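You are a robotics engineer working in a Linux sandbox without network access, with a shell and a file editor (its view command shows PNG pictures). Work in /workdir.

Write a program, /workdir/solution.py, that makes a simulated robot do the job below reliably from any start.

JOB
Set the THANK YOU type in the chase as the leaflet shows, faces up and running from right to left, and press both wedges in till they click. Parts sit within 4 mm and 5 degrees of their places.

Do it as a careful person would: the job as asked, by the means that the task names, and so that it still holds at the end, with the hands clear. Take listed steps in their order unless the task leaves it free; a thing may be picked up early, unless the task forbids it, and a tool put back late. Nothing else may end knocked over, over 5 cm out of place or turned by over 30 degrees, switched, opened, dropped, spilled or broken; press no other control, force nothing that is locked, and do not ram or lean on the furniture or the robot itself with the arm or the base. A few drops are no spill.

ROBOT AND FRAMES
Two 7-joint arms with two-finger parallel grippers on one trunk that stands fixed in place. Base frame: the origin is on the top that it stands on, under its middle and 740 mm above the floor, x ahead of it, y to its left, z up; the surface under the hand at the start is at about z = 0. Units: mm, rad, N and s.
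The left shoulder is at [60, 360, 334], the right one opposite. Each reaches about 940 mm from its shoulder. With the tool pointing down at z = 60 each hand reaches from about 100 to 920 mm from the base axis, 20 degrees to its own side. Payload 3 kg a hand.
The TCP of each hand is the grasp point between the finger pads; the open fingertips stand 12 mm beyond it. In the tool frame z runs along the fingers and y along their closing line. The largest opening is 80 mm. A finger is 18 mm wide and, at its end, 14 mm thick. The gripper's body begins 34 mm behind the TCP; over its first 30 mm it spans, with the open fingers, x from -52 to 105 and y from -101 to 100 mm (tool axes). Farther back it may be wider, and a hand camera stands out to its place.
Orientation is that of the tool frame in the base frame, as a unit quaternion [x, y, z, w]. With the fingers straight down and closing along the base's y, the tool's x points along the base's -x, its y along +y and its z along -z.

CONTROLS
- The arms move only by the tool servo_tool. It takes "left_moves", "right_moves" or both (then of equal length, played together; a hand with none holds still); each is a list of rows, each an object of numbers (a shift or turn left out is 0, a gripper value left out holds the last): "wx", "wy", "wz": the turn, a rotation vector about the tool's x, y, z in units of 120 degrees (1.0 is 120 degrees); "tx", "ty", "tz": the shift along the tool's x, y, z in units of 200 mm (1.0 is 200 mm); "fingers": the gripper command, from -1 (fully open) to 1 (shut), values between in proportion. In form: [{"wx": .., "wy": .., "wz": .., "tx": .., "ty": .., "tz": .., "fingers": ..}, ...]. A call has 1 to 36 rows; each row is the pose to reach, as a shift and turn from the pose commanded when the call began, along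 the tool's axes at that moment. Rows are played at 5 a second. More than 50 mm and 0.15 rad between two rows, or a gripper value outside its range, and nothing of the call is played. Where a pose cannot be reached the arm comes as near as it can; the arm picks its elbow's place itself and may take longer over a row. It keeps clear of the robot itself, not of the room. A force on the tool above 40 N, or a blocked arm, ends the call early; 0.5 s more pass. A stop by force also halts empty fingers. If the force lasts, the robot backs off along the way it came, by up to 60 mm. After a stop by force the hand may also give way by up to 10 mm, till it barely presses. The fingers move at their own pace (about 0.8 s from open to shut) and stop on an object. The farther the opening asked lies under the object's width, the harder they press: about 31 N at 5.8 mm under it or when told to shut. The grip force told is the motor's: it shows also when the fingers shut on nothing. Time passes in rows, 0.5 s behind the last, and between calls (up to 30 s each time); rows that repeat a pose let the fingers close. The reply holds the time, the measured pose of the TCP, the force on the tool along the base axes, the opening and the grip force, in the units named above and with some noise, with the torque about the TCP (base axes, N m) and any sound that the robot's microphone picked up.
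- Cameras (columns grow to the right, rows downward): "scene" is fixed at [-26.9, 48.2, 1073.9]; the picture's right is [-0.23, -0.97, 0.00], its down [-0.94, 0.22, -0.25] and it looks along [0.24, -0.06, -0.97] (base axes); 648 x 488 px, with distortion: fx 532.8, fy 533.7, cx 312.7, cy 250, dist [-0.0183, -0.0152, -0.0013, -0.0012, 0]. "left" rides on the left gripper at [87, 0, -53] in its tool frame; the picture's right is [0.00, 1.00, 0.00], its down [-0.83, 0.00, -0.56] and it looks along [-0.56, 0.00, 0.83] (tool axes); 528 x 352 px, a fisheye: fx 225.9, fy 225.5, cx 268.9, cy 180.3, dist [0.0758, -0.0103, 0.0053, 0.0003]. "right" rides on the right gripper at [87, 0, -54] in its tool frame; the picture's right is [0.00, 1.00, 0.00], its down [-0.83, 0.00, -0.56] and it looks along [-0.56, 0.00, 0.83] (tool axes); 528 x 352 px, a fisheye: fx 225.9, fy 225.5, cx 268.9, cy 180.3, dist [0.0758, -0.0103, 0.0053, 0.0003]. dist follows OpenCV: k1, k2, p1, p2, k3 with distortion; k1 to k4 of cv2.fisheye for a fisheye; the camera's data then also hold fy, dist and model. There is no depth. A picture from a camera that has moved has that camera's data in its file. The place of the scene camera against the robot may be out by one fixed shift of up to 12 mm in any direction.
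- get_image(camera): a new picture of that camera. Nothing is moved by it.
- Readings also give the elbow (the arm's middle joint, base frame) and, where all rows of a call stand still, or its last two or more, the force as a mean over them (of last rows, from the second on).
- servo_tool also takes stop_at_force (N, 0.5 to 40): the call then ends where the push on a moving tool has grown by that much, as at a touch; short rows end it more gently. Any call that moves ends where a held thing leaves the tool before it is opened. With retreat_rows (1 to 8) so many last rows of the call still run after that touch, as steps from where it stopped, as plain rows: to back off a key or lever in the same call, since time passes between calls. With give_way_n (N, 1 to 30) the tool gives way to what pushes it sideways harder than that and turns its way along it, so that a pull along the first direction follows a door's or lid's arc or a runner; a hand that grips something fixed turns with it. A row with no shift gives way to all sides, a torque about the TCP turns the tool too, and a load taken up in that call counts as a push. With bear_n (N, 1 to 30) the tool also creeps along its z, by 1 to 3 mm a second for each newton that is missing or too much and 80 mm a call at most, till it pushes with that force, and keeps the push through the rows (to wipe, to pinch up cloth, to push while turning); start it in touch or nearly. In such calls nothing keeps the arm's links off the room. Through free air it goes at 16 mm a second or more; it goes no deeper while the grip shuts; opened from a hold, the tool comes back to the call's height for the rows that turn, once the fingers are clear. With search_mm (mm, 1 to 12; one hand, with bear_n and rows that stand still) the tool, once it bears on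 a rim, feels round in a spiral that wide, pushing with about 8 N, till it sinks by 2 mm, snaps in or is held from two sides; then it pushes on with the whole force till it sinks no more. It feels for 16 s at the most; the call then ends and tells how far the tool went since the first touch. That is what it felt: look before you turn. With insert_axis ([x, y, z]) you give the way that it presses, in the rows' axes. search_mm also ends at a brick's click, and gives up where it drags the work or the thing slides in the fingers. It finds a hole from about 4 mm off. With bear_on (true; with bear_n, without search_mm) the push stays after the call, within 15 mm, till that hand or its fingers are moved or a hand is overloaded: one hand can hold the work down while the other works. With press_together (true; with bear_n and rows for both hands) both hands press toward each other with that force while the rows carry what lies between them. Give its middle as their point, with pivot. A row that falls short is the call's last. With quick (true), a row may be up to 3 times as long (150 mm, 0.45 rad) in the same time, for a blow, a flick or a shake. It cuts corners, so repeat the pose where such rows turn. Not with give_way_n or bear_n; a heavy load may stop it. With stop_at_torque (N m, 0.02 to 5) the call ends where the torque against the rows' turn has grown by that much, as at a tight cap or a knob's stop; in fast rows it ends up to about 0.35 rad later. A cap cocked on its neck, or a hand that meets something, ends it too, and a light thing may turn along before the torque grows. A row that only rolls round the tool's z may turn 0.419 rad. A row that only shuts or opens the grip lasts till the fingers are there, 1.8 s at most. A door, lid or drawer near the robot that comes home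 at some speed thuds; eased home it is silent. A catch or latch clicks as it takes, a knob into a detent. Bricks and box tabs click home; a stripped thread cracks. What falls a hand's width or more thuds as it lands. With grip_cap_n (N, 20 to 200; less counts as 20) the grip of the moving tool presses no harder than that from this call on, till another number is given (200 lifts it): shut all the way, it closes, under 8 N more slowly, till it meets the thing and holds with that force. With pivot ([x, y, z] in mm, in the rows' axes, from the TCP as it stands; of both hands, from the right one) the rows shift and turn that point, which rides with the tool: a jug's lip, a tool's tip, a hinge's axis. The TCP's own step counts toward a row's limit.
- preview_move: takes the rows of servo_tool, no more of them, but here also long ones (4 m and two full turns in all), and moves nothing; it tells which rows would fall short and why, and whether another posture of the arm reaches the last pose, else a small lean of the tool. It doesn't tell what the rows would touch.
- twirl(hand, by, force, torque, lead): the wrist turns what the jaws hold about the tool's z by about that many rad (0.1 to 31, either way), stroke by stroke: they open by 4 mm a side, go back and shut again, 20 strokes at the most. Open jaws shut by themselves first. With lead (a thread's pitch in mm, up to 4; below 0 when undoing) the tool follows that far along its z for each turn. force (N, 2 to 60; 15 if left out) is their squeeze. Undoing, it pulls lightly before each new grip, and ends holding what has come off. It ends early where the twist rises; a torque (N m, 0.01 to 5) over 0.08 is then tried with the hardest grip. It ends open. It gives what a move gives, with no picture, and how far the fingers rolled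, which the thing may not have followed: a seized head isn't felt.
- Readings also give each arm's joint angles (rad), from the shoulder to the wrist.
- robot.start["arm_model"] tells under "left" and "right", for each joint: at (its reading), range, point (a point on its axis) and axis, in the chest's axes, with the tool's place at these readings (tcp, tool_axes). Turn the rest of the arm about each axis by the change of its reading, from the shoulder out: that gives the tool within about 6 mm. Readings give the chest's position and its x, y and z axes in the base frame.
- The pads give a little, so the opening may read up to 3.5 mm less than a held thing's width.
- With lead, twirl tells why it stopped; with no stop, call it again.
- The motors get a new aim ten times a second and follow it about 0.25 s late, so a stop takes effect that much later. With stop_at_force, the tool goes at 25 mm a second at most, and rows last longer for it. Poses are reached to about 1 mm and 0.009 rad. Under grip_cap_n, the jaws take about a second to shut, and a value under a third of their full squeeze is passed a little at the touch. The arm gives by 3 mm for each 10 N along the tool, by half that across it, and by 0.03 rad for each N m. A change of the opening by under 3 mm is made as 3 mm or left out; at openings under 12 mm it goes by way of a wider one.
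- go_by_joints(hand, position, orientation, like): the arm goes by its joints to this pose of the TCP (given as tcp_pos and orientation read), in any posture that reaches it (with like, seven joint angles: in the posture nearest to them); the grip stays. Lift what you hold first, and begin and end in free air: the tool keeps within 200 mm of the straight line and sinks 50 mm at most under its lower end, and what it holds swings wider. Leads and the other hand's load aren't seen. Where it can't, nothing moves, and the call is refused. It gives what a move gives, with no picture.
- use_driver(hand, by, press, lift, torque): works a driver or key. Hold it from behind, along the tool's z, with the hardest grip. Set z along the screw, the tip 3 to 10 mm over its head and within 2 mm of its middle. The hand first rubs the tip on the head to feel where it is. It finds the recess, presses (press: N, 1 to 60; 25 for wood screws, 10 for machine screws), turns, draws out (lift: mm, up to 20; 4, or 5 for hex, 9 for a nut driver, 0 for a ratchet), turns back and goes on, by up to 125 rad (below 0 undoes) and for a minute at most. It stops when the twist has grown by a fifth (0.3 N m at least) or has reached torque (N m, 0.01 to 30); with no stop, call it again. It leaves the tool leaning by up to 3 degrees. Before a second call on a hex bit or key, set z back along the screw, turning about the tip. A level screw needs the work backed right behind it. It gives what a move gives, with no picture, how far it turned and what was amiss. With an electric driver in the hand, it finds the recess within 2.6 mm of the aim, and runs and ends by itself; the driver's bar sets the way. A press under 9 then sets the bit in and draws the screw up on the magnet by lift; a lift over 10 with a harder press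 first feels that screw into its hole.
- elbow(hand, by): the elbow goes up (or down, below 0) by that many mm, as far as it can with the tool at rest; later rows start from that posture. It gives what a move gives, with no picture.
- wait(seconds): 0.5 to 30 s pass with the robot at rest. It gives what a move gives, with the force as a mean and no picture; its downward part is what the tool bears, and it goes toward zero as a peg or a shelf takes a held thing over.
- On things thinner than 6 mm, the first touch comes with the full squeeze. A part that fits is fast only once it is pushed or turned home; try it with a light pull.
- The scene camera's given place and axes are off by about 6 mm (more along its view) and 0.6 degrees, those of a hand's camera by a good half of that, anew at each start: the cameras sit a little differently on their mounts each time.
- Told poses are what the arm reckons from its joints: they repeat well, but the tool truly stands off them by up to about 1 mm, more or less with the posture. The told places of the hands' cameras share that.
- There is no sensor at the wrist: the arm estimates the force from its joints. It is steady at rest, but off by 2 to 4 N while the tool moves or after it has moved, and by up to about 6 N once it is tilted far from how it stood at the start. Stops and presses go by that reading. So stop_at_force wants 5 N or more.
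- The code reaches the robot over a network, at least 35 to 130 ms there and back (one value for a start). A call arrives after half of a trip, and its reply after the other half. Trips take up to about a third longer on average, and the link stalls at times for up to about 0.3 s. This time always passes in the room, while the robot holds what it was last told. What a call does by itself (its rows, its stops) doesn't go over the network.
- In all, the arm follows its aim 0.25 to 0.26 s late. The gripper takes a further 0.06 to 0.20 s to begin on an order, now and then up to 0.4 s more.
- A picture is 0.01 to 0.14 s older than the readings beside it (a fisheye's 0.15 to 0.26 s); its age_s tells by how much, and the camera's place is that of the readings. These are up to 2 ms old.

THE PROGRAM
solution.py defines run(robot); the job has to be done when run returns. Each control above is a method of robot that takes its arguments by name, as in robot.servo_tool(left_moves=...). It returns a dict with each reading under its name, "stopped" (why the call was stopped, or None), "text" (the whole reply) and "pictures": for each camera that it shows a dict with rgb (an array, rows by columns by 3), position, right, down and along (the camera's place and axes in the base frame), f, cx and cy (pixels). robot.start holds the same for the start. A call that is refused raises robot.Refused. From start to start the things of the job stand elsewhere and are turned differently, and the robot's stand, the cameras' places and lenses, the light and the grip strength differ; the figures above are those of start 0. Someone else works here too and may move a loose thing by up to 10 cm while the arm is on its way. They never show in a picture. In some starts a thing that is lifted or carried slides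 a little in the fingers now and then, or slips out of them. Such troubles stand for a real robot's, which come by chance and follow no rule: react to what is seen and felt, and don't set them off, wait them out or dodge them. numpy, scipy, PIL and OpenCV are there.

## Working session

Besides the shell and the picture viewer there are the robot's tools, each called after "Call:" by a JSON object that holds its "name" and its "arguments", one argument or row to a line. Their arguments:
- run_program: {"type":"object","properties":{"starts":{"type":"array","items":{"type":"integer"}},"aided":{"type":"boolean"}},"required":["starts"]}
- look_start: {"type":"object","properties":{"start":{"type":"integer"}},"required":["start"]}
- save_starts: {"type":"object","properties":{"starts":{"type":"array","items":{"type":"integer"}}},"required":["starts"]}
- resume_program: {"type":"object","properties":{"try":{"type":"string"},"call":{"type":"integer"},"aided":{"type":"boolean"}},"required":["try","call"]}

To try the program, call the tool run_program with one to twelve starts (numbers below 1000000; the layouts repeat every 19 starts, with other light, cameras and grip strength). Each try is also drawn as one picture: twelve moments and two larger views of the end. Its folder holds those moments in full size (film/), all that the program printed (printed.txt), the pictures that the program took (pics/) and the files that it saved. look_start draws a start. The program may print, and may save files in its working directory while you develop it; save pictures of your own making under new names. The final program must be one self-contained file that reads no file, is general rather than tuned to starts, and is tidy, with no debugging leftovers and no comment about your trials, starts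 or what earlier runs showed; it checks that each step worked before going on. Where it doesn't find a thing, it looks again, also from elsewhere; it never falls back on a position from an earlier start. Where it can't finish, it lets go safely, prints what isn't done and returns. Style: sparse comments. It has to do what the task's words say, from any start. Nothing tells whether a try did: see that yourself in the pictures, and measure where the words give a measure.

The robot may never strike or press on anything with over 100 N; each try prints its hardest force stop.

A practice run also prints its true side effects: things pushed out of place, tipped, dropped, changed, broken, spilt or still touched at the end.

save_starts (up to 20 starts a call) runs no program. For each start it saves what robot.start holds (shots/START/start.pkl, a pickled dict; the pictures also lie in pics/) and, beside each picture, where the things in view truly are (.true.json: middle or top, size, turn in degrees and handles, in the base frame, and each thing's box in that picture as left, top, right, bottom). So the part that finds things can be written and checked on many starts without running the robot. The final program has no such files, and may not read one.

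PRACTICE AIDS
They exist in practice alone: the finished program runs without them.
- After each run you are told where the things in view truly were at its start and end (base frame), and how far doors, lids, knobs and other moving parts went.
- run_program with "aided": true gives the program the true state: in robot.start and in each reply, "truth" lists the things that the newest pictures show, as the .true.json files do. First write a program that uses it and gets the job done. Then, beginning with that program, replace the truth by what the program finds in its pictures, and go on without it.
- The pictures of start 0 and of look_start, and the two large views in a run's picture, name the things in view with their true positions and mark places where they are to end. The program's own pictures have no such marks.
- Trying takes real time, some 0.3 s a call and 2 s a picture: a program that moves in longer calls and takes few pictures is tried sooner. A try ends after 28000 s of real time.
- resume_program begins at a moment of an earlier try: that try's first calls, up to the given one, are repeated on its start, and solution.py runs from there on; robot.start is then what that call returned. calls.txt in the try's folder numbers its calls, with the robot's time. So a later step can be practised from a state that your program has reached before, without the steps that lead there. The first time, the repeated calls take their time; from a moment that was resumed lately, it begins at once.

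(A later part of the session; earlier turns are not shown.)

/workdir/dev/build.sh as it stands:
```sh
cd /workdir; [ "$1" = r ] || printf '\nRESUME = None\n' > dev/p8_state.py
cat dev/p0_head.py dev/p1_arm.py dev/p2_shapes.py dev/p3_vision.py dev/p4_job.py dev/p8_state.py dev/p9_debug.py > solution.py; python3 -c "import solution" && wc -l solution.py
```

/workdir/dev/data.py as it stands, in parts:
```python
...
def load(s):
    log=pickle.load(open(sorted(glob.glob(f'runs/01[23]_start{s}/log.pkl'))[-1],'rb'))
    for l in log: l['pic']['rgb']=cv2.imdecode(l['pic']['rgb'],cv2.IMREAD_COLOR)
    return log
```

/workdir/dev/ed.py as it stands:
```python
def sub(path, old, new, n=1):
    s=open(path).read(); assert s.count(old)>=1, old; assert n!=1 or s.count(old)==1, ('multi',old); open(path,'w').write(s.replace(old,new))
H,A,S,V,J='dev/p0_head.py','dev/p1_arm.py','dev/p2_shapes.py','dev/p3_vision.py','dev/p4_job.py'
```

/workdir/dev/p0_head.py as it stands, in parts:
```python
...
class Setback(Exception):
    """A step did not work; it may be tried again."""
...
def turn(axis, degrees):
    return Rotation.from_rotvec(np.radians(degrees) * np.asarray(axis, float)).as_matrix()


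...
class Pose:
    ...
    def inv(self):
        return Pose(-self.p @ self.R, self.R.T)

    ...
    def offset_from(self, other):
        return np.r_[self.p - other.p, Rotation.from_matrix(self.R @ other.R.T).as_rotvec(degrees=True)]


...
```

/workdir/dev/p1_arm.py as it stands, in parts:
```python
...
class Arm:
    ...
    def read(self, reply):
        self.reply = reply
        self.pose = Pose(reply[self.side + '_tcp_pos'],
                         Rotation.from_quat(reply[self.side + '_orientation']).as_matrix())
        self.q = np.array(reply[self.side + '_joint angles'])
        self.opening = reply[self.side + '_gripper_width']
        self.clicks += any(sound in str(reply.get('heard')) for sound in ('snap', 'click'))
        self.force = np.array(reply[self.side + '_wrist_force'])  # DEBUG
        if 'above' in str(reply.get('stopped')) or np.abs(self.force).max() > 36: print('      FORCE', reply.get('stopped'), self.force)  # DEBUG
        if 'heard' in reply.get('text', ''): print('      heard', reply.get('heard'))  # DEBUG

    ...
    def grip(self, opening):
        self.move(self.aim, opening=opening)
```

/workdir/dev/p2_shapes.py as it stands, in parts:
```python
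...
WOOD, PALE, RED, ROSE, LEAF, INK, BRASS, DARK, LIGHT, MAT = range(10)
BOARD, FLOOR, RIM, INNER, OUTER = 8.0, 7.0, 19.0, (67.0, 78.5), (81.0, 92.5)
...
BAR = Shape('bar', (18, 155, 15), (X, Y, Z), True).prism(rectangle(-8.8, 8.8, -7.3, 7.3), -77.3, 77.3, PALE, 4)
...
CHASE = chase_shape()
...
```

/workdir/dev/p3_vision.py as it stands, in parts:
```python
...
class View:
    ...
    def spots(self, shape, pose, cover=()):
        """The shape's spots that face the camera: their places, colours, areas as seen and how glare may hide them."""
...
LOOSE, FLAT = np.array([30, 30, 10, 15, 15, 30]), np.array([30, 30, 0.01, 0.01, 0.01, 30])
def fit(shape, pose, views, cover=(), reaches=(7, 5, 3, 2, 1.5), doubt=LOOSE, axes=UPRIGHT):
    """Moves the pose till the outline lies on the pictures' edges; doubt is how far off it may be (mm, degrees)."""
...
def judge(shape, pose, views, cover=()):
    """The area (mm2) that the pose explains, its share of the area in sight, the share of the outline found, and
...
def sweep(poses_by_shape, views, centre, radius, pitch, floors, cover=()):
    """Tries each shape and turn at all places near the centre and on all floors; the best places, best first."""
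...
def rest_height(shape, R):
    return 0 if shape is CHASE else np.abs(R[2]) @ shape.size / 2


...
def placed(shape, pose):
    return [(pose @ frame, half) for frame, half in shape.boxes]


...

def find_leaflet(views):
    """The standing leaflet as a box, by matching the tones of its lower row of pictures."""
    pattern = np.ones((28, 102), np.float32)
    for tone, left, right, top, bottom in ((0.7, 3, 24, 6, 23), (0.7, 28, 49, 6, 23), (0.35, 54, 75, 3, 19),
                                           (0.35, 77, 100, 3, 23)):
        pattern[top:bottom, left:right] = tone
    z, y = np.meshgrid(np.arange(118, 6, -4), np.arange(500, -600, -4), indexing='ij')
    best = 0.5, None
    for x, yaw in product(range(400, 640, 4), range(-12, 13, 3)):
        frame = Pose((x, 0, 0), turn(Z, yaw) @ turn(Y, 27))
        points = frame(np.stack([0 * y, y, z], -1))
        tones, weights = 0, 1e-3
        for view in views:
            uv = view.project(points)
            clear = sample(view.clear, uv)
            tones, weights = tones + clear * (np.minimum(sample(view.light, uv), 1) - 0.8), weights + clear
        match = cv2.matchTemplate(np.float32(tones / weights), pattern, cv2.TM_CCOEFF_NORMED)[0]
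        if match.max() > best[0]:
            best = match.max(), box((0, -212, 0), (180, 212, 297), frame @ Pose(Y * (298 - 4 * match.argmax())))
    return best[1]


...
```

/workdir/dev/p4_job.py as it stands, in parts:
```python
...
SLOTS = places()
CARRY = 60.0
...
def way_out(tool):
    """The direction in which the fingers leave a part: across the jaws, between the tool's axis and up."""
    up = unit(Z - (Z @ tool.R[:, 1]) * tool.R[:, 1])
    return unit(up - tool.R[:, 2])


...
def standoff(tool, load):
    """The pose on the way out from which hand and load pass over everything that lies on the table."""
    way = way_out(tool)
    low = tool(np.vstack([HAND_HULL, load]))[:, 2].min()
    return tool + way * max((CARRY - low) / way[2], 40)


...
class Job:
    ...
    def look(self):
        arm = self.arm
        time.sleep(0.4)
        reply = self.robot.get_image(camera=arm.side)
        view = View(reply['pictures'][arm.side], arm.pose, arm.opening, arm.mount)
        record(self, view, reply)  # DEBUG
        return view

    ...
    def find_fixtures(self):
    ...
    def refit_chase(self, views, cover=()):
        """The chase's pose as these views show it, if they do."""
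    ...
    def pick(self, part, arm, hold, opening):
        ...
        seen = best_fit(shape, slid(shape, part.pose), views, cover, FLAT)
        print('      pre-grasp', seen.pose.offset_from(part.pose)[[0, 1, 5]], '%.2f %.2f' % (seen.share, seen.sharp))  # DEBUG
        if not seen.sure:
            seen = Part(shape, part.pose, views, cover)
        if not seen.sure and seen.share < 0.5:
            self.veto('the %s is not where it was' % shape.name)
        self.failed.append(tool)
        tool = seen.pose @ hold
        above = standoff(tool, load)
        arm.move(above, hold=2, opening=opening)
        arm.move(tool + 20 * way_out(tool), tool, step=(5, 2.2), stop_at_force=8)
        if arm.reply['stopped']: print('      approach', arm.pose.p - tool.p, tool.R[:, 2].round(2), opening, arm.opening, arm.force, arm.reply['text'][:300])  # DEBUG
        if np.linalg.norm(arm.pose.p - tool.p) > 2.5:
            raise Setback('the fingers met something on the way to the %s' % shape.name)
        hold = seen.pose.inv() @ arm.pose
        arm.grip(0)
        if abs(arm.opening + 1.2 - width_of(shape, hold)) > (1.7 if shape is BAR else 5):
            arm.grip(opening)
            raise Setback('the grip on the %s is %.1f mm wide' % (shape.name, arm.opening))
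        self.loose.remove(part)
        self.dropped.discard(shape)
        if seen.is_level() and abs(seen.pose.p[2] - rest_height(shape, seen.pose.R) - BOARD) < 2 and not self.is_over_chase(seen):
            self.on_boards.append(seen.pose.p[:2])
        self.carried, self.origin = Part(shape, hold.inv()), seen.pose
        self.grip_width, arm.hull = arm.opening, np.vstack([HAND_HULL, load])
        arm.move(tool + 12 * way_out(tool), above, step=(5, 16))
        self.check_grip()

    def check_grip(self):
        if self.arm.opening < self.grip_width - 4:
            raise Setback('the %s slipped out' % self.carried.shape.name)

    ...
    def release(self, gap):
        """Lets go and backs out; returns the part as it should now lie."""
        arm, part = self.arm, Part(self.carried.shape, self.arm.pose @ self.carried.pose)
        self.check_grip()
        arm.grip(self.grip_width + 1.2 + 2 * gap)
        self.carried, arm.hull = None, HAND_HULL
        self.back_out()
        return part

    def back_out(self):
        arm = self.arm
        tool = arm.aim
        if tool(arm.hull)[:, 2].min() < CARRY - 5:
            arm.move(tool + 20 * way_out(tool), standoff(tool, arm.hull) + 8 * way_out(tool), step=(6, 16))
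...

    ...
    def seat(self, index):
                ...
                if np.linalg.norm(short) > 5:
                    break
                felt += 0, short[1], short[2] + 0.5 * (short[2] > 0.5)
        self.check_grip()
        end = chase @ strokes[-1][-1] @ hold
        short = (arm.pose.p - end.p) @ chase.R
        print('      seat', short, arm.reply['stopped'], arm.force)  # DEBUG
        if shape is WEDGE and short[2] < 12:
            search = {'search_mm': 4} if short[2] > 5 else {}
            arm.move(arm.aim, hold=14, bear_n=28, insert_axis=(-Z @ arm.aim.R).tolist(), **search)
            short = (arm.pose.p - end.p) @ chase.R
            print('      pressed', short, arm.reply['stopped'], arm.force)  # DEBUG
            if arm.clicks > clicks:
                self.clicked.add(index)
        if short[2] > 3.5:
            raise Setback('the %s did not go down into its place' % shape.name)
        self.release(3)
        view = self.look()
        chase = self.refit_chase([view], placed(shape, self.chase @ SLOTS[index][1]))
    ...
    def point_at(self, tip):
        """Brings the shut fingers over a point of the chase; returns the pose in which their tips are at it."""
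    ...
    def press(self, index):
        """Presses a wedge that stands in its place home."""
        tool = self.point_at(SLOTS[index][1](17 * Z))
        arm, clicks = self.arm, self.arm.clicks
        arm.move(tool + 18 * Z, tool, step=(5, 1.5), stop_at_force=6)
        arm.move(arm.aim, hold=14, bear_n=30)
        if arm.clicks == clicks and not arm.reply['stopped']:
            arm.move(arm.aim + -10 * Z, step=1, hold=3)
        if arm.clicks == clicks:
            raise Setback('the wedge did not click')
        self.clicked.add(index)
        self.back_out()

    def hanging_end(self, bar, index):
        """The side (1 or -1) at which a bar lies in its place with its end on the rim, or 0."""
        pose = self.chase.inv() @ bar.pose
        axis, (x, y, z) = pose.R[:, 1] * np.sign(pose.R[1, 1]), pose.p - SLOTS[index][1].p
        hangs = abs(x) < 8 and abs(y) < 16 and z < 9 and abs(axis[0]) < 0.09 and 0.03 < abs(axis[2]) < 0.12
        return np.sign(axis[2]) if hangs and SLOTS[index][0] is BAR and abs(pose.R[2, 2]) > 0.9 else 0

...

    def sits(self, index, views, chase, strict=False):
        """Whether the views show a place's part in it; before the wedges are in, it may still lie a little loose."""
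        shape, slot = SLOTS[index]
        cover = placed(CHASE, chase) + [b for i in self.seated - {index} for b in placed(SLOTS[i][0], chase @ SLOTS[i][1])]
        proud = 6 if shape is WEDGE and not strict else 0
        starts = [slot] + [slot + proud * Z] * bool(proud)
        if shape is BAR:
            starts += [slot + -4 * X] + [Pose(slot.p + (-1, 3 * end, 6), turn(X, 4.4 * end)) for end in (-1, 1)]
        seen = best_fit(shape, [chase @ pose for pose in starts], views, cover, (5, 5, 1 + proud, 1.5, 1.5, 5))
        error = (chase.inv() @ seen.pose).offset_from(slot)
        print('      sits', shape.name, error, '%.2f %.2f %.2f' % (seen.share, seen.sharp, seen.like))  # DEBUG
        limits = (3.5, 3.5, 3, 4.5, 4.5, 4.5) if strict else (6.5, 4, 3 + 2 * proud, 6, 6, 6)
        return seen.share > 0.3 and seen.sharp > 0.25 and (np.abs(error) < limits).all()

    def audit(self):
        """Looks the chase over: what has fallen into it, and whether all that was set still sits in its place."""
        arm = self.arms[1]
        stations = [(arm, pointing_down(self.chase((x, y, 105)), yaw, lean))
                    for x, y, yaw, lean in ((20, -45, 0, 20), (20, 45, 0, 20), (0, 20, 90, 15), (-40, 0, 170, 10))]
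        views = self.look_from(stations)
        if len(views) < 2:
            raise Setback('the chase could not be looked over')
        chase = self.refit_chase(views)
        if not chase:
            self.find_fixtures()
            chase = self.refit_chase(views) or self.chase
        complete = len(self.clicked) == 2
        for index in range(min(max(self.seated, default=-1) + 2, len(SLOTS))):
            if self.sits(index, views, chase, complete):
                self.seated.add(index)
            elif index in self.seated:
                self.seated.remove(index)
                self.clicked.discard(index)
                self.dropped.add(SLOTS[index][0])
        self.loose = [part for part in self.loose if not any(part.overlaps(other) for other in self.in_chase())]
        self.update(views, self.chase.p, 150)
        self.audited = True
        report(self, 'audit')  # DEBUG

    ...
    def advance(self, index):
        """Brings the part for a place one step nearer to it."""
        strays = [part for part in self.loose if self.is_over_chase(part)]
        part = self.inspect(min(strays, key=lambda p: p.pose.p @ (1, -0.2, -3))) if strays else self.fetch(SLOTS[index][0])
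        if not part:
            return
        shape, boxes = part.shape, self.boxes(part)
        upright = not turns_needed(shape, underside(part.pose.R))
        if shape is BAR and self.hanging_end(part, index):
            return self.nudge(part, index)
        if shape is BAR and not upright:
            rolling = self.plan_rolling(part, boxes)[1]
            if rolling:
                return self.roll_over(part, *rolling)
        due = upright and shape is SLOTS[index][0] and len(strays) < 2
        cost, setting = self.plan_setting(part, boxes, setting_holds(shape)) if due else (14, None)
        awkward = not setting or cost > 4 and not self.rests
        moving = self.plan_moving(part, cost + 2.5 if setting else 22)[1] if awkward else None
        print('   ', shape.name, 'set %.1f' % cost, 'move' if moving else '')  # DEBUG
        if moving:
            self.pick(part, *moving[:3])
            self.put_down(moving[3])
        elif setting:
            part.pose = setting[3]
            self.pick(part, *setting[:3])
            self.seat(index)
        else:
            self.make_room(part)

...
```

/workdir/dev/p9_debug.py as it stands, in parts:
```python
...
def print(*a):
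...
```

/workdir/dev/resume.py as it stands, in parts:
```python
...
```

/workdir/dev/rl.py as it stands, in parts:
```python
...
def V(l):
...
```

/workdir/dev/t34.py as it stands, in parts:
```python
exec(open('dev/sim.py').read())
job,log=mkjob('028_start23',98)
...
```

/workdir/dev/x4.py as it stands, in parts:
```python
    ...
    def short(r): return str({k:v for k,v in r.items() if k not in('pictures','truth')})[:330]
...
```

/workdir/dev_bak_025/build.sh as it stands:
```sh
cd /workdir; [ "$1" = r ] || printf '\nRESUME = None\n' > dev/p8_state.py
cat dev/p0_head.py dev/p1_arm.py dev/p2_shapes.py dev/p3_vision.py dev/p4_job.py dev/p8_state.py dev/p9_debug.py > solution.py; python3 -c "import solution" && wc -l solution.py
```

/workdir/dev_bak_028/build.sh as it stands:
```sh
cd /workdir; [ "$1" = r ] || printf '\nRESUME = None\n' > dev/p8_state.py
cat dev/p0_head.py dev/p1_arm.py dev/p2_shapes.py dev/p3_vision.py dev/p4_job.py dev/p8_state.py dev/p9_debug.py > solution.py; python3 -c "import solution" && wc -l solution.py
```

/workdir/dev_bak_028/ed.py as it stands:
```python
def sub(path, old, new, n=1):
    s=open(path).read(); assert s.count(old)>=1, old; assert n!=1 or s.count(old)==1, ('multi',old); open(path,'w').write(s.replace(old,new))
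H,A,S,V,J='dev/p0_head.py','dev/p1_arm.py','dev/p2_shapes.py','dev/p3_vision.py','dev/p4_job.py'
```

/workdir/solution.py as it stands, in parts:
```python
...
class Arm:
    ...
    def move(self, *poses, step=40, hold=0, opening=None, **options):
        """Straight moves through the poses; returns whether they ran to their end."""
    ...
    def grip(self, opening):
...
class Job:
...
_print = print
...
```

```bash
cd /workdir; awk -F'[][]' '$2>=88 && $2<=107' runs/033_start47/trace.txt | cut -c1-200; python3 - <<'E'
import pickle,numpy as np
log=pickle.load(open('/workdir/runs/033_start47/log.pkl','rb'))
for i in range(88,108):
    l=log[i]; print(i+1,l['side'],l['tool'][0].round(),[(t['name'][:9],t['centre'],t['yaw'],t['tilt']) for t in l['truth'] if any(k in t['name'] for k in ('chase','wedge','letter t','letter o','bar'))])
calls=[l.rstrip() for l in open('/workdir/runs/033_start47/calls.txt')]
g=[i for i,c in enumerate(calls) if 'get_image' in c]
print(calls[g[100]:g[104]+1])
E
```

```text
[88]       pre-grasp [ 0.6 -0.  -1.1] 0.99 0.85
[89]       in hand [-0.1 -0.3  0.6  0.1 -0.2 -0.1] 0.93 0.95
[89]       put down [ 0.2 -0.4  0.7] None
[91]     seen wedge [212.5  39.8  16.7] yaw 0 tilt 0 0.97 0.93 rival 0.76 2 | true locking wedge [-0.5  0.8 -0.3] yaw -180 tilt 0
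[91]     wedge set 1.0 
[92]       pre-grasp [0.4 0.2 0.7] 0.99 0.97
[93]       in hand [-0.2 -0.3 -1.6  0.1 -0.8 -0. ] 0.98 0.87
[93]       chase [-0.2  0.1  0.   0.1] 0.64
[93]       seat [ 0.6 -0.5  0.9] None [-1.1  0.9 -0.8]
[93]       heard snap
[93]       pressed [-0.9 -0.8 -4.1] None [-8.9 11.  27.2]
[94]       chase [-0.   0.6  0.  -0. ] 0.69
[94]       sits wedge [-0.9 -0.5  0.6 -0.2  0.1  0.1] 0.92 0.73 0.70
[96]     seen wedge [ 296.5 -488.3   10.6] yaw -2 tilt 73 0.97 0.89 rival 0.91 2 | true locking wedge [ 0.5  0.7 -1.4] yaw 177 tilt 73
[96]     wedge set 14.0 move
[97]       pre-grasp [-0.2  0.1  0. ] 0.96 0.93
[97] refused left [ 0.9  1.3  0.6  1.1 -0.6  0.4 -3.3] [ 0.8  0.9  0.5  1.9  0.  -0.1 -0.6] [ 300.2 -460.4   89. ] [ 305. -330.   91.] it found no way there; nothing moved
[98]       in hand [-0.5  0.5 -0.3 -0.1  0.   0.1] 1.00 0.91
[98]       put down [ 0.5 -0.4 -0.1] None
[100]     seen wedge [ 305.5 -362.5   24.3] yaw -177 tilt 0 0.97 0.88 rival 0.83 2 | true locking wedge [ 0.5 -0.5 -0.7] yaw 1 tilt 0
[100]     wedge set 0.0 
[101]       pre-grasp [-0.3 -0.1 -0.3] 0.87 0.82
[102]       in hand [ 0.   0.1 -1.8 -0.   1.  -0. ] 0.96 0.77
[102]       chase [ 0.9 -0.6  0.3 -0.1] 0.60
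[102]       seat [-0.1  0.4  0.6] None [-0.3  0.7  0.4]
[102]       heard snap
[102]       pressed [-0.4 -0.4 -4. ] None [-8.1 12.5 29.8]
[103]       chase [0.5 0.1 0.2 0.1] 0.54
[103]       sits wedge [-1.   0.   0.2  0.1  0.   0.7] 0.97 0.52 0.70
[107]       chase [ 2.2  3.3 -0.3 -2.5] 0.32
[107]       sits T [ 1.4 -0.3  0.1  0.2  0.5 -0.5] 0.17 0.15 0.13
[107]       sits H [ 3.1 -0.2 -1.1  0.1 -0.1 -2.7] 0.00 0.11 0.05
[107]       sits A [ 2.7 -0.1 -0.6 -0.2  0.3 -1.8] 0.03 0.05 -0.13
[107]       sits N [-1.  -0.1  0.   0.9 -0.  -4.6] 0.04 0.05 -0.13
[107]       sits K [ 2.2  0.3 -0.3 -0.5  0.7  3.8] 0.21 0.07 0.14
[107]       sits bar [ 1.3 -3.8  0.1  0.1  0.  -0.8] -0.88 0.02 0.70
[107]       sits heart [ 3.5  0.3  0.3 -0.2  0.  -2.1] -0.24 0.08 0.70
[107]       sits Y [ 3.6  1.  -0.4  0.1 -1.1 -1. ] 0.17 0.04 0.15
[107]       sits O [ 2.1  3.7 -0.1  0.1 -0.2 -2.1] -0.03 0.04 -0.24
[107]       sits U [ 3.3 -0.4  0.5  0.3 -0.6 -1.2] 0.17 0.08 0.19
[107]       sits flower [ 2.   1.3  0.4 -0.5 -0.1  3.4] -0.16 0.07 0.70
[107]       sits bar [-0.4 -0.  -0.   0.1  0.1  1.9] -0.93 0.01 0.70
[107]       sits wedge [ 5.2 -1.1 -0.  -0.7 -0.2  1.6] -0.55 0.06 0.70
[107]       sits wedge [ 0. -0. -0.  0.  0.  0.] -0.84 0.00 0.70
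[107]   audit [] bar(325,-116) bar(385,-115) flower(358,-55) heart(353,-175) T(409,-181) Y(355,-140) wedge(307,-156) A(414,-119) wedge(310,-72) K(416,-57) O(355,-113) N(415,-88)
89 left [212.   9.  85.] [('letter t ', [387.0, -184.0, 19.0], -90.0, 0), ('spacer ba', [358.0, -120.0, 15.0], -90.0, 0), ('letter o ', [329.0, -118.0, 19.0], -90.0, 0), ('spacer ba', [299.0, -120.0, 15.0], -90.0, 0), ('locking w', [213.0, 22.0, 76.0], -180.0, 1), ('locking w', [296.0, -489.0, 12.0], 177.0, 73), ('type chas', [340.0, -120.0, 10.0], -90.0, 0)]
90 left [231.  40.  88.] [('letter t ', [387.0, -184.0, 19.0], -90.0, 0), ('spacer ba', [358.0, -120.0, 15.0], -90.0, 0), ('letter o ', [329.0, -118.0, 19.0], -90.0, 0), ('spacer ba', [299.0, -120.0, 15.0], -90.0, 0), ('locking w', [213.0, 39.0, 17.0], -180.0, 0), ('locking w', [296.0, -489.0, 12.0], 177.0, 73), ('type chas', [340.0, -120.0, 10.0], -90.0, 0)]
91 left [225.  26.  87.] [('letter t ', [387.0, -184.0, 19.0], -90.0, 0), ('spacer ba', [358.0, -120.0, 15.0], -90.0, 0), ('letter o ', [329.0, -118.0, 19.0], -90.0, 0), ('spacer ba', [299.0, -120.0, 15.0], -90.0, 0), ('locking w', [213.0, 39.0, 17.0], -180.0, 0), ('locking w', [296.0, -489.0, 12.0], 177.0, 73), ('type chas', [340.0, -120.0, 10.0], -90.0, 0)]
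92 left [213.  40.  90.] [('letter t ', [387.0, -184.0, 19.0], -90.0, 0), ('spacer ba', [358.0, -120.0, 15.0], -90.0, 0), ('letter o ', [329.0, -118.0, 19.0], -90.0, 0), ('spacer ba', [299.0, -120.0, 15.0], -90.0, 0), ('locking w', [213.0, 39.0, 17.0], -180.0, 0), ('locking w', [296.0, -489.0, 12.0], 177.0, 73), ('type chas', [340.0, -120.0, 10.0], -90.0, 0)]
93 left [ 276. -161.   69.] [('letter t ', [387.0, -184.0, 19.0], -90.0, 0), ('spacer ba', [358.0, -120.0, 15.0], -90.0, 0), ('letter o ', [329.0, -118.0, 19.0], -90.0, 0), ('spacer ba', [299.0, -120.0, 15.0], -90.0, 0), ('locking w', [277.0, -162.0, 57.0], 90.0, 0), ('locking w', [296.0, -489.0, 12.0], 177.0, 73), ('type chas', [340.0, -120.0, 10.0], -90.0, 0)]
94 left [ 282. -162.   72.] [('letter t ', [387.0, -184.0, 19.0], -90.0, 0), ('spacer ba', [358.0, -120.0, 15.0], -90.0, 0), ('letter o ', [329.0, -118.0, 19.0], -90.0, 0), ('spacer ba', [300.0, -120.0, 15.0], -90.0, 0), ('locking w', [282.0, -162.0, 24.0], 90.0, 0), ('locking w', [296.0, -489.0, 12.0], 177.0, 73), ('type chas', [340.0, -120.0, 10.0], -90.0, 0)]
95 right [ 315. -490.   81.] [('letter t ', [387.0, -184.0, 19.0], -90.0, 0), ('spacer ba', [358.0, -120.0, 15.0], -90.0, 0), ('letter o ', [329.0, -118.0, 19.0], -90.0, 0), ('spacer ba', [300.0, -120.0, 15.0], -90.0, 0), ('locking w', [282.0, -162.0, 24.0], 90.0, 0), ('locking w', [296.0, -489.0, 12.0], 177.0, 73), ('type chas', [340.0, -120.0, 10.0], -90.0, 0)]
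96 right [ 309. -503.   81.] [('letter t ', [387.0, -184.0, 19.0], -90.0, 0), ('spacer ba', [358.0, -120.0, 15.0], -90.0, 0), ('letter o ', [329.0, -118.0, 19.0], -90.0, 0), ('spacer ba', [300.0, -120.0, 15.0], -90.0, 0), ('locking w', [282.0, -162.0, 24.0], 90.0, 0), ('locking w', [296.0, -489.0, 12.0], 177.0, 73), ('type chas', [340.0, -120.0, 10.0], -90.0, 0)]
97 left [ 300. -461.   89.] [('letter t ', [387.0, -184.0, 19.0], -90.0, 0), ('spacer ba', [358.0, -120.0, 15.0], -90.0, 0), ('letter o ', [329.0, -118.0, 19.0], -90.0, 0), ('spacer ba', [300.0, -120.0, 15.0], -90.0, 0), ('locking w', [282.0, -162.0, 24.0], 90.0, 0), ('locking w', [296.0, -489.0, 12.0], 177.0, 73), ('type chas', [340.0, -120.0, 10.0], -90.0, 0)]
98 left [ 306. -330.   92.] [('letter t ', [387.0, -184.0, 19.0], -90.0, 0), ('spacer ba', [358.0, -120.0, 15.0], -90.0, 0), ('letter o ', [329.0, -118.0, 19.0], -90.0, 0), ('spacer ba', [300.0, -120.0, 15.0], -90.0, 0), ('locking w', [282.0, -162.0, 24.0], 90.0, 0), ('locking w', [306.0, -343.0, 78.0], 1.0, 1), ('type chas', [340.0, -120.0, 10.0], -90.0, 0)]
99 left [ 324. -362.   94.] [('letter t ', [387.0, -184.0, 19.0], -90.0, 0), ('spacer ba', [358.0, -120.0, 15.0], -90.0, 0), ('letter o ', [329.0, -118.0, 19.0], -90.0, 0), ('spacer ba', [300.0, -120.0, 15.0], -90.0, 0), ('locking w', [282.0, -162.0, 24.0], 90.0, 0), ('locking w', [305.0, -362.0, 25.0], 1.0, 0), ('type chas', [340.0, -120.0, 10.0], -90.0, 0)]
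100 left [ 292. -349.   95.] [('letter t ', [387.0, -184.0, 19.0], -90.0, 0), ('spacer ba', [358.0, -120.0, 15.0], -90.0, 0), ('letter o ', [329.0, -118.0, 19.0], -90.0, 0), ('spacer ba', [300.0, -120.0, 15.0], -90.0, 0), ('locking w', [282.0, -162.0, 24.0], 90.0, 0), ('locking w', [305.0, -362.0, 25.0], 1.0, 0), ('type chas', [340.0, -120.0, 10.0], -90.0, 0)]
101 left [ 305. -362.   90.] [('letter t ', [387.0, -184.0, 19.0], -90.0, 0), ('spacer ba', [358.0, -120.0, 15.0], -90.0, 0), ('letter o ', [329.0, -118.0, 19.0], -90.0, 0), ('spacer ba', [300.0, -120.0, 15.0], -90.0, 0), ('locking w', [282.0, -162.0, 24.0], 90.0, 0), ('locking w', [305.0, -362.0, 25.0], 1.0, 0), ('type chas', [340.0, -120.0, 10.0], -90.0, 0)]
102 left [276. -77.  69.] [('letter t ', [387.0, -184.0, 19.0], -90.0, 0), ('spacer ba', [358.0, -120.0, 15.0], -90.0, 0), ('letter o ', [329.0, -118.0, 19.0], -90.0, 0), ('spacer ba', [300.0, -120.0, 15.0], -90.0, 0), ('locking w', [282.0, -162.0, 24.0], 90.0, 0), ('locking w', [276.0, -77.0, 56.0], 90.0, 1), ('type chas', [340.0, -120.0, 10.0], -90.0, 0)]
103 left [282. -78.  33.] [('letter t ', [387.0, -184.0, 19.0], -90.0, 0), ('spacer ba', [358.0, -120.0, 15.0], -90.0, 0), ('letter o ', [329.0, -118.0, 19.0], -90.0, 0), ('spacer ba', [300.0, -121.0, 15.0], -90.0, 0), ('locking w', [282.0, -162.0, 24.0], 90.0, 0), ('locking w', [282.0, -78.0, 24.0], 90.0, 0), ('type chas', [340.0, -120.0, 10.0], -90.0, 0)]
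104 right [ 361. -165.  105.] [('letter t ', [411.0, -184.0, 19.0], -93.0, 0), ('spacer ba', [385.0, -118.0, 15.0], -93.0, 0), ('letter o ', [355.0, -115.0, 25.0], -93.0, 24), ('spacer ba', [325.0, -116.0, 15.0], -93.0, 0), ('locking w', [306.0, -157.0, 24.0], 87.0, 0), ('locking w', [310.0, -73.0, 24.0], 87.0, 0), ('type chas', [367.0, -118.0, 10.0], -93.0, 0)]
105 right [360. -74. 105.] [('letter t ', [411.0, -184.0, 19.0], -93.0, 0), ('spacer ba', [385.0, -118.0, 15.0], -93.0, 0), ('letter o ', [355.0, -115.0, 25.0], -93.0, 24), ('spacer ba', [325.0, -116.0, 15.0], -93.0, 0), ('locking w', [306.0, -157.0, 24.0], 87.0, 0), ('locking w', [310.0, -73.0, 24.0], 87.0, 0), ('type chas', [367.0, -118.0, 10.0], -93.0, 0)]
106 right [342. -99. 105.] [('letter t ', [411.0, -184.0, 19.0], -93.0, 0), ('spacer ba', [385.0, -118.0, 15.0], -93.0, 0), ('letter o ', [355.0, -115.0, 25.0], -93.0, 24), ('spacer ba', [325.0, -116.0, 15.0], -93.0, 0), ('locking w', [306.0, -157.0, 24.0], 87.0, 0), ('locking w', [310.0, -73.0, 24.0], 87.0, 0), ('type chas', [367.0, -118.0, 10.0], -93.0, 0)]
107 right [ 301. -119.  105.] [('letter t ', [411.0, -184.0, 19.0], -93.0, 0), ('spacer ba', [385.0, -118.0, 15.0], -93.0, 0), ('letter o ', [355.0, -115.0, 25.0], -93.0, 24), ('spacer ba', [325.0, -116.0, 15.0], -93.0, 0), ('locking w', [306.0, -157.0, 24.0], 87.0, 0), ('locking w', [310.0, -73.0, 24.0], 87.0, 0), ('type chas', [367.0, -118.0, 10.0], -93.0, 0)]
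108 right [312. -54.  95.] [('letter t ', [411.0, -184.0, 19.0], -93.0, 0), ('spacer ba', [385.0, -118.0, 15.0], -93.0, 0), ('letter o ', [355.0, -115.0, 25.0], -93.0, 24), ('spacer ba', [325.0, -116.0, 15.0], -93.0, 0), ('locking w', [306.0, -157.0, 24.0], 87.0, 0), ('locking w', [310.0, -73.0, 24.0], 87.0, 0), ('type chas', [367.0, -118.0, 10.0], -93.0, 0)]
['392 804.3 s get_image', '393 805.5 s servo_tool', '394 809.5 s servo_tool', '395 811.2 s servo_tool', '396 813.0 s servo_tool', '397 815.9 s go_by_joints', '398 817.1 s servo_tool', '399 817.6 s get_image', '400 821.1 s servo_tool', '401 823.0 s servo_tool', '402 826.6 s servo_tool', '403 828.5 s servo_tool', '404 829.5 s servo_tool', '405 830.7 s servo_tool', '406 831.2 s get_image', '407 833.9 s go_by_joints', '408 836.5 s go_by_joints', '409 839.1 s go_by_joints', '410 839.6 s get_image', '411 840.7 s go_by_joints', '412 841.2 s get_image']
```

```bash
cd /workdir; python3 dev/resume.py 033_start47 102; sh dev/build.sh r; cat >> solution.py <<'E'

def run(robot):
    job = Job(robot)
    arm = job.arm = job.arms[0]
    def show(w): _print(w, arm.pose.p, arm.opening, arm.force, arm.reply['left_grasp_force'], arm.reply['time'], arm.reply['stopped'], [k for k in arm.reply if 'reach' in k])
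    show('start'); _print(arm.reply['text'][:200], '...', arm.reply['text'][-500:])
    arm.grip(arm.opening + 7.2); show('open')
    arm.move(arm.aim + 20 * Z, arm.aim + 38 * Z, step=(6, 16)); show('up')
E
python3 dev/rl.py 033_start47 1.5 94p 103p
```

```text
runs/033_start47 ['399', '817.6', 's', 'get_image'] [0, 1, 2, 3, 4, 5, 6, 7, 8, 9, 10, 11, 12]
1752 solution.py
```

Call:
{"name": "resume_program", "arguments": {
  "try": "033_start47",
  "call": 402,
  "aided": true
}}

```text
start 47: the program ran to its end; ended at 830 s after 2 calls; force stops 0; side effects: none; picture: runs/034_start47/film.png
truly, at the start (base frame, mm): letter t block middle [352.0, 188.0, 20.0], turned -87.0 degrees; letter h block middle [283.0, 52.0, 20.0], turned -87.0 degrees; letter a block middle [416.0, 324.0, 12.0], turned -118.0 degrees; letter n block middle [451.0, 159.0, 20.0], turned -121.0 degrees; letter k block middle [273.0, 250.0, 20.0], turned -87.0 degrees; spacer bar middle [441.0, -318.0, 15.0], turned 81.0 degrees; heart ornament middle [355.0, 122.0, 20.0], turned -87.0 degrees; letter y block middle [412.0, 260.0, 20.0], turned -66.0 degrees; letter o block middle [460.0, 14.0, 17.0], turned 36.0 degrees; letter u block middle [294.0, 358.0, 12.0], turned -127.0 degrees; flower ornament middle [178.0, 173.0, 12.0], turned -53.0 degrees; spacer bar middle [353.0, -361.0, 16.0], turned -84.0 degrees; locking wedge middle [256.0, -363.0, 16.0], turned 112.0 degrees; locking wedge middle [296.0, -489.0, 12.0], turned 177.0 degrees; type leaflet middle [616.0, -110.0, 133.0], turned -90.0 degrees; type board middle [354.0, 154.0, 4.0], turned -87.0 degrees
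truly, at the end (base frame, mm): letter t block middle [387.0, -184.0, 19.0], turned -90.0 degrees; letter h block middle [387.0, -153.0, 19.0], turned -90.0 degrees; letter a block middle [387.0, -121.0, 19.0], turned -90.0 degrees; letter n block middle [387.0, -90.0, 19.0], turned -90.0 degrees; letter k block middle [387.0, -59.0, 19.0], turned -90.0 degrees; spacer bar middle [358.0, -120.0, 15.0], turned -90.0 degrees; heart ornament middle [329.0, -179.0, 19.0], turned -90.0 degrees; letter y block middle [329.0, -146.0, 19.0], turned -90.0 degrees; letter o block middle [329.0, -118.0, 19.0], turned -90.0 degrees; letter u block middle [329.0, -92.0, 19.0], turned -90.0 degrees; flower ornament middle [329.0, -61.0, 19.0], turned 90.0 degrees; spacer bar middle [300.0, -120.0, 15.0], turned -90.0 degrees; locking wedge middle [282.0, -162.0, 24.0], turned 90.0 degrees; locking wedge middle [282.0, -78.0, 24.0], turned 90.0 degrees; type chase middle [340.0, -120.0, 10.0], turned -90.0 degrees; type board middle [354.0, 154.0, 4.0], turned -87.0 degrees
start [282.  -77.8  36.7] 29.3 [-3.7 10.1 25.5] 24.8 826.2 None []
time: 826.2
left_tcp_pos: [282.0, -77.8, 36.7]
left_orientation: [-0.001, 1.0, 0.0, 0.008]
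left_wrist_force: [-3.7, 10.1, 25.5]
left_mean force: [-3.68, 9.88, 24.95]
left_torque: [0.17, 0.16, 0.23]
le ... ght_orientation: [0.005, 1.0, 0.006, -0.008]
right_wrist_force: [-0.9, 0.0, 0.7]
right_mean force: [-0.94, 0.04, 0.68]
right_torque: [0.13, 0.02, 0.07]
right_gripper_width: 80.0
right_grasp_force: 0.1
right_joint angles: [-0.003, -0.496, -0.599, 2.447, -0.295, 1.152, -0.405]
right_elbow: [-31.0, -406.0, 644.1]
left joints allow a turn about the tool's z of: [5.585, -1.745]
chest position: [-0.1, 0.0, 334.2]
chest axes: [[1.0, 0.0, 0.0002], [0.0, 1.0, -0.0001], [-0.0002, 0.0001, 1.0]]
heard: snap
open [282.  -77.6  36.6] 36.5 [ 1.2  0.9 -0.4] 0.1 828.2 None []
up [281.8 -77.1  64.3] 36.5 [ 1.  0. -1.] 0.0 830.0 None []
```

View /workdir/pics/b.png

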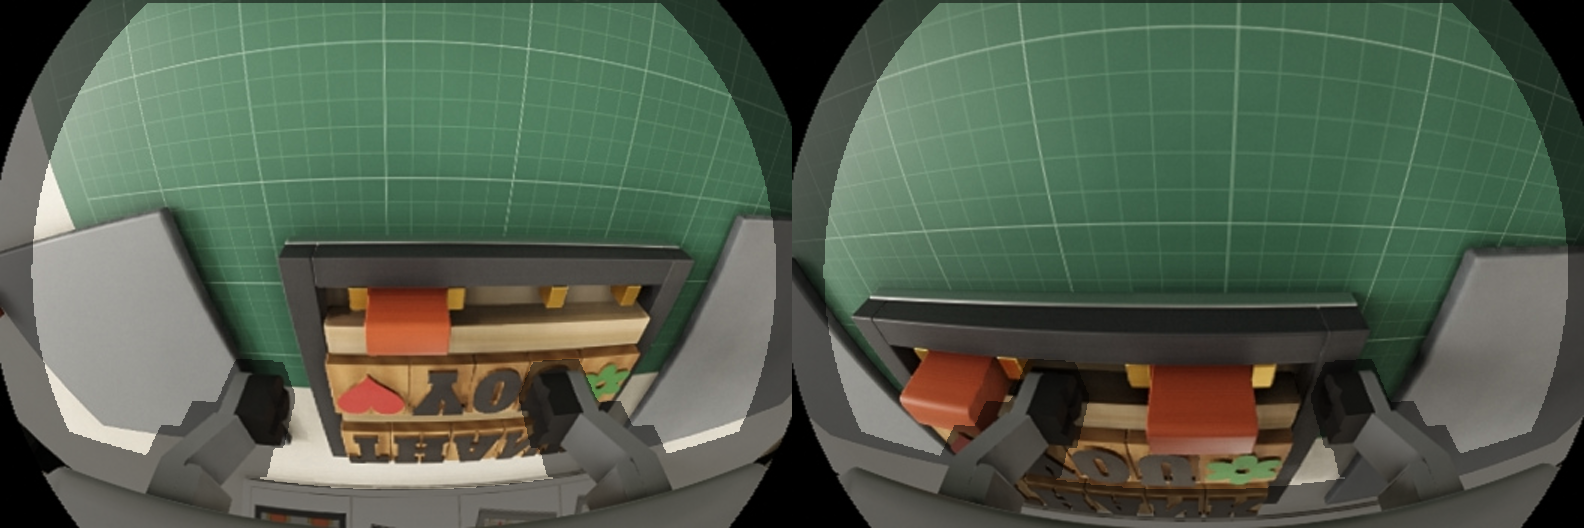

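```bash
cd /workdir; cat > dev/e3.py <<'E'
import sys; sys.path.insert(0,'dev')
from ed import *
sub(A,"""        self.force = np.array(reply[self.side + '_wrist_force'])  # DEBUG
        if 'above' in str(reply.get('stopped')) or np.abs(self.force).max() > 36:""","""        self.force = np.array(reply[self.side + '_wrist_force'])
        if 'limit' in str(reply.get('stopped')) or np.abs(self.force).max() > 36:""")
sub(A,"""        self.move(self.aim, opening=opening)""","""        self.move(self.aim, opening=opening)

    def bear(self, force, **options):
        \"\"\"Pushes straight down, then takes back most of what the arm gave under the push.\"\"\"
        self.move(self.aim, hold=14, bear_n=force, insert_axis=(-Z @ self.aim.R).tolist(), **options)
        print('      bear', self.pose.p, self.force)  # DEBUG
        self.move(self.aim + 0.27 * max(self.force[2], 0) * Z, step=4)
        print('      eased', self.pose.p, self.force)  # DEBUG
        self.aim = self.pose""")
sub(J,"""        arm = self.arm
        tool = arm.aim
        if tool(arm.hull)[:, 2].min() < CARRY - 5:
            arm.move(tool + 20 * way_out(tool), standoff(tool, arm.hull) + 8 * way_out(tool), step=(6, 16))
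        if not self.carried and arm.opening < 75:
""","""        arm, tries = self.arm, 0
        while arm.pose(arm.hull)[:, 2].min() < CARRY - 6:
            tool, tries = arm.aim, tries + 1
            if tries > 3:
                raise Setback('the hand does not come clear')
            arm.move(tool + 20 * way_out(tool), standoff(tool, arm.hull) + 4 * way_out(tool), step=(5.5, 16))
        if not self.carried and arm.opening < 75:
""")
sub(J,"""        arm.move(tool + 12 * way_out(tool), above, step=(5, 16))
        self.check_grip()
""","""        self.back_out()
        self.check_grip()
""")
sub(J,"""        above = standoff(tool, load)
        arm.move(above, hold=2, opening=opening)
""","""        arm.move(standoff(tool, load), hold=2, opening=opening)
""")
sub(J,"""            search = {'search_mm': 4} if short[2] > 5 else {}
            arm.move(arm.aim, hold=14, bear_n=28, insert_axis=(-Z @ arm.aim.R).tolist(), **search)
""","""            arm.bear(28, **({'search_mm': 4} if short[2] > 5 else {}))
""")
sub(J,"""        arm.move(arm.aim, hold=14, bear_n=30)
        if arm.clicks == clicks and not arm.reply['stopped']:
            arm.move(arm.aim + -10 * Z, step=1, hold=3)
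""","""        arm.bear(30)
        if arm.clicks == clicks:
            arm.move(arm.aim + -14 * Z, step=1, hold=3)
""")
s=open(J).read()
a=s.index("    def hanging_end(self"); b=s.index("    def sits(self")
s=s[:a]+'''    def plan_nudging(self, bar, index):
        """The fingertips' way in the chase that pushes a bar home: off the rim by its end, or up against the type."""
        shape, slot = SLOTS[index]
        pose = self.chase.inv() @ bar.pose
        axis, (x, y, z) = pose.R[:, 1] * np.sign(pose.R[1, 1]), pose.p - slot.p
        if shape is not BAR or abs(pose.R[2, 2]) < 0.9 or abs(y) > 16 or z > 9:
            return None
        if abs(x) < 14 and abs(axis[0]) < 0.09 and 0.03 < abs(axis[2]) < 0.12 and z > 3:
            return [(pose.p[0] - 2, y + np.sign(axis[2]) * 99, RIM + 5), (pose.p[0] - 2, np.sign(axis[2]) * 90.5, RIM + 5)]
        if -34 < x < 0 and abs(axis[0]) < 0.25 and z < 3 and slot.p[0] > 0:
            return [(pose.p[0] - 24, 0, FLOOR + 6), (slot.p[0] - 18, 0, FLOOR + 6)]

    def nudge(self, bar, first, last):
        tool = self.point_at(np.array(first))
        pushed = tool + self.chase.R @ np.subtract(last, first)
        self.arm.move(tool + (RIM + 19 - first[2]) * Z, tool, pushed, step=(5, 2.2, 1.6), stop_at_force=9)
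        self.back_out()
        self.loose.remove(bar)
        self.audited = False

'''+s[b:]
open(J,'w').write(s)
sub(J,"""        if shape is BAR and self.hanging_end(part, index):
            return self.nudge(part, index)
""","""        nudging = shape is BAR and len(strays) == 1 and self.plan_nudging(part, index)
        if nudging:
            return self.nudge(part, *nudging)
""")
E
python3 dev/e3.py; sh dev/build.sh
python3 - <<'E'
import glob,re,numpy as np
rows=[]
for f in sorted(glob.glob('/workdir/runs/02[78]*/trace.txt')+glob.glob('/workdir/runs/033*/trace.txt')):
    L=open(f).read().split('\n')
    for i,l in enumerate(L):
        m=re.search(r'^\[(\d+)\] +chase \[(.*)\] ([\d.]+)',l)
        if m:
            v=np.array(m.group(2).split(),float); audit='sits T' in L[i+1] and ('sits H' in L[i+2] or 'audit' in L[i+2])
            rows.append((f[-21:-10],int(m.group(1)),audit,np.abs(v).max(),float(m.group(3))))
for au in (True,False):
    s=np.array([r[4] for r in rows if r[2]==au]); print(au,len(s),np.percentile(s,[0,1,5,25,50,90]))
print([r for r in rows if r[3]>2.5 or r[2] and r[4]<0.45])
E
```

```text
1763 solution.py
True 75 [0.27   0.2922 0.47   0.62   0.66   0.72  ]
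False 1007 [0.2  0.32 0.4  0.51 0.57 0.67]
[('033_start47', 107, True, np.float64(3.3), 0.32), ('033_start47', 128, True, np.float64(0.9), 0.27), ('033_start47', 135, True, np.float64(9.3), 0.3), ('033_start47', 142, True, np.float64(7.0), 0.33), ('033_start47', 159, True, np.float64(6.7), 0.66)]
```

```bash
cd /workdir; cat > dev/t35.py <<'E'
exec(open('dev/sim.py').read())
import re
rng=np.random.default_rng(0)
for f in sorted(glob.glob('runs/033*/trace.txt')):
    log=pickle.load(open(f.replace('trace.txt','log.pkl'),'rb'))
    for n in [int(m) for m in re.findall(r'\[(\d+)\]   audit',open(f).read())][:4]:
        L=log[n-4:n]; views=[V(l) for l in L]
        T=[t for l in L for t in l['truth'] if t['name']=='type chase'][0]
        true=Pose(np.r_[T['centre'][:2],0],turn(Z,T['yaw']+90))
        prior=Pose(true.p+np.r_[rng.uniform(-70,70,2),0],turn(Z,rng.uniform(-15,15))@true.R)
        t=time.time()
        found=sweep([(CHASE,[turn(Z,yaw)@prior.R for yaw in range(-30,31,3)])],views,prior.p,130,3,[0])
        pose=fit(CHASE,found[0][2],views,placed(CHASE,found[0][2]),doubt=FLAT)
        print(f[5:16],n,len(L[0]['seated']),'%d'%found[0][0],found[0][2].offset_from(true)[[0,1,5]],pose.offset_from(true)[[0,1,5]],'%.2f'%judge(CHASE,pose,views,placed(CHASE,pose))[2],'%.1fs'%(time.time()-t))
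E
python3 dev/t35.py
```

```text
033_start19 61 4 4860 [ 1.17  0.77 -1.77] [ 0.84  0.66 -0.22] 0.64 0.1s
033_start19 95 8 542 [ 1.31 -1.14  0.38] [ 0.86  0.48 -0.22] 0.63 0.1s
033_start19 155 14 966 [140.93   5.13   4.31] [148.44   0.11  -0.22] 0.34 0.1s
033_start39 126 14 1565 [144.91  -0.78   0.08] [147.18   0.49  -0.16] 0.34 0.1s
033_start40 110 14 1572 [149.04   3.7    0.89] [148.34   1.61   0.42] 0.34 0.1s
033_start41 122 14 -907 [ -3.41 173.85   1.24] [ -3.21 171.14   0.88] 0.17 0.1s
033_start42 39 1 9472 [ 1.96 -1.82  0.85] [ 0.18 -1.29  0.53] 0.62 0.1s
033_start42 90 5 3618 [ 1.4  -3.11 -1.58] [ 0.15 -1.35  0.57] 0.60 0.1s
033_start42 96 5 3543 [ 1.15 -1.29 -0.08] [ 0.38 -1.43  0.5 ] 0.60 0.1s
033_start42 102 5 3245 [-1.68 -4.02  1.51] [ 0.4  -1.37  0.52] 0.62 0.1s
033_start43 101 11 1813 [146.38   2.45   1.05] [148.57  -0.7   -0.33] 0.33 0.1s
033_start43 108 11 1851 [148.01   3.55   0.31] [148.54  -0.52  -0.18] 0.33 0.1s
033_start43 135 14 18 [127.02  39.53  -4.98] [130.5   33.73  -7.06] 0.06 0.1s
033_start45 114 14 -1656 [109.09  -4.99  -2.34] [110.86   0.31   0.12] 0.21 0.1s
033_start46 118 14 927 [142.2   -7.69  -6.25] [147.46   2.13   0.65] 0.34 0.1s
033_start47 107 14 1308 [147.64  -5.2    0.7 ] [148.24  -4.58   0.64] 0.34 0.1s
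033_start47 128 0 -913 [-28.24 172.57   2.61] [-30.71 172.48   0.84] 0.16 0.1s
033_start47 135 0 86 [  8.51 172.71   1.76] [  8.06 171.31   0.76] 0.21 0.1s
033_start47 142 0 -182 [  19.06 -171.96    1.51] [  12.21 -171.14    0.78] 0.17 0.1s
033_start48 126 14 1361 [146.49  -4.71  -1.44] [146.4   -0.96  -0.24] 0.33 0.1s
033_start49 136 13 -483 [115.64 -57.21 -12.28] [115.3  -56.83 -14.36] 0.03 0.1s
033_start49 163 14 952 [134.25  13.82  11.16] [136.25   9.53   8.63] 0.08 0.1s
033_start50 115 14 -490 [ 23.93 172.9   -1.05] [ 24.8  171.58  -0.2 ] 0.13 0.1s
```

```bash
cd /workdir; cat > dev/e4.py <<'E'
import sys; sys.path.insert(0,'dev')
from ed import *
sub(V,"return 0 if shape is CHASE else","return 0 if shape.name == 'chase' else")
sub(V,'''def find_leaflet(views):''','''def find_chase_again(views, last):
    """The chase near its last pose, by its frame alone, as it may be full."""
    frame = copy(CHASE)
    frame.spots = CHASE.spots[CHASE.spots[:, 7] != LIGHT]
    found = sweep([(frame, [turn(Z, yaw) @ last.R for yaw in range(-30, 31, 3)])], views, last.p, 130, 3, [0])
    poses = [fit(CHASE, pose, views, placed(CHASE, pose), doubt=FLAT) for _, _, pose in found[:4]]
    return max(poses + [last], key=lambda pose: judge(CHASE, pose, views, placed(CHASE, pose))[2])


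def find_leaflet(views):''')
E
python3 dev/e4.py
python3 - <<'E'
s=open('/workdir/dev/t35.py').read()
a=s.index("        found=sweep"); b=s.index("        print(f[5")
s=s[:a]+"        pose=find_chase_again(views,prior)\n"+s[b:].replace("'%d'%found[0][0],found[0][2].offset_from(true)[[0,1,5]],","").replace("runs/033*","runs/03[3]*")
s=s.replace("sorted(glob.glob('runs/033*/trace.txt'))","sorted(glob.glob('runs/033*/trace.txt')+glob.glob('runs/028*/trace.txt'))")
open('/workdir/dev/t35.py','w').write(s)
E
python3 dev/t35.py
```

```text
028_start21 126 14 [-0.15  0.57  0.29] 0.58 0.2s
028_start22 118 14 [ 0.05  0.19 -0.02] 0.55 0.2s
028_start23 102 12 [0.02 0.32 0.44] 0.59 0.2s
028_start23 131 14 [-0.06  0.16  0.52] 0.54 0.2s
028_start24 123 14 [ 0.63 -1.06  0.18] 0.62 0.2s
028_start26 119 14 [-0.49  0.49 -0.13] 0.52 0.2s
028_start28 119 14 [-0.7   0.37  0.25] 0.60 0.2s
028_start31 81 8 [-0.2   0.97  0.55] 0.60 0.2s
028_start31 129 14 [-0.09  1.17  0.48] 0.59 0.2s
028_start33 72 7 [-0.13  0.24  0.56] 0.60 0.3s
028_start33 140 13 [-0.16  0.21  0.44] 0.57 0.2s
028_start34 127 14 [-0.44  1.02  0.11] 0.61 0.2s
028_start35 120 14 [ 0.16 -0.57  0.06] 0.56 0.3s
028_start36 147 12 [-0.17 -0.67  0.33] 0.55 0.3s
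028_start36 170 14 [-0.17 -0.63  0.32] 0.53 0.3s
028_start37 81 3 [ 0.7  -0.65 -0.08] 0.56 0.3s
028_start37 116 5 [ 0.67 -0.88 -0.08] 0.55 0.3s
028_start37 182 14 [ 1.26 -0.89 -0.16] 0.58 0.3s
033_start19 61 4 [ 0.84  0.66 -0.22] 0.64 0.3s
033_start19 95 8 [ 0.86  0.49 -0.23] 0.64 0.3s
033_start19 155 14 [ 0.44  0.73 -0.25] 0.63 0.3s
033_start39 126 14 [-0.81  0.91 -0.17] 0.58 0.2s
033_start40 110 14 [0.41 0.35 0.46] 0.57 0.2s
033_start41 122 14 [-0.65  0.21  0.89] 0.55 0.3s
033_start42 39 1 [ 0.16 -1.3   0.55] 0.62 0.3s
033_start42 90 5 [ 0.12 -1.34  0.59] 0.61 0.3s
033_start42 96 5 [ 0.34 -1.48  0.56] 0.61 0.3s
033_start42 102 5 [ 0.44 -1.34  0.48] 0.62 0.3s
033_start43 101 11 [ 0.63  0.04 -0.23] 0.61 0.3s
033_start43 108 11 [ 0.54  0.01 -0.16] 0.60 0.3s
033_start43 135 14 [ 0.34  0.11 -0.36] 0.56 0.3s
033_start45 114 14 [0.72 0.05 0.14] 0.59 0.3s
033_start46 118 14 [-0.45  0.09  0.86] 0.55 0.3s
033_start47 107 14 [0.51 1.22 0.83] 0.59 0.3s
033_start47 128 0 [0.9  0.34 0.72] 0.65 0.3s
033_start47 135 0 [1.02 0.48 0.8 ] 0.67 0.3s
033_start47 142 0 [0.82 0.25 0.84] 0.66 0.3s
033_start48 126 14 [-1.53 -0.34 -0.22] 0.60 0.3s
033_start49 136 13 [-0.59 -0.88 -0.03] 0.48 0.2s
033_start49 163 14 [-0.69 -0.85  0.02] 0.44 0.2s
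033_start50 115 14 [ 0.51  0.54 -0.01] 0.53 0.3s
```

```bash
cd /workdir; cat > dev/e5.py <<'E'
import sys; sys.path.insert(0,'dev')
from ed import *
sub(J,"""        chase = self.refit_chase(views)
        if not chase:
            self.find_fixtures()
            chase = self.refit_chase(views) or self.chase
""","""        self.chase = find_chase_again(views, self.chase)
        chase = self.refit_chase(views)
        if not chase:
            raise Setback('the chase was not found again')
""")
E
python3 dev/e5.py; python3 dev/resume.py 033_start42 86; sh dev/build.sh r
```

```text
runs/033_start42 ['324', '754.5', 's', 'get_image'] [0, 1, 2, 3, 4]
1772 solution.py
```

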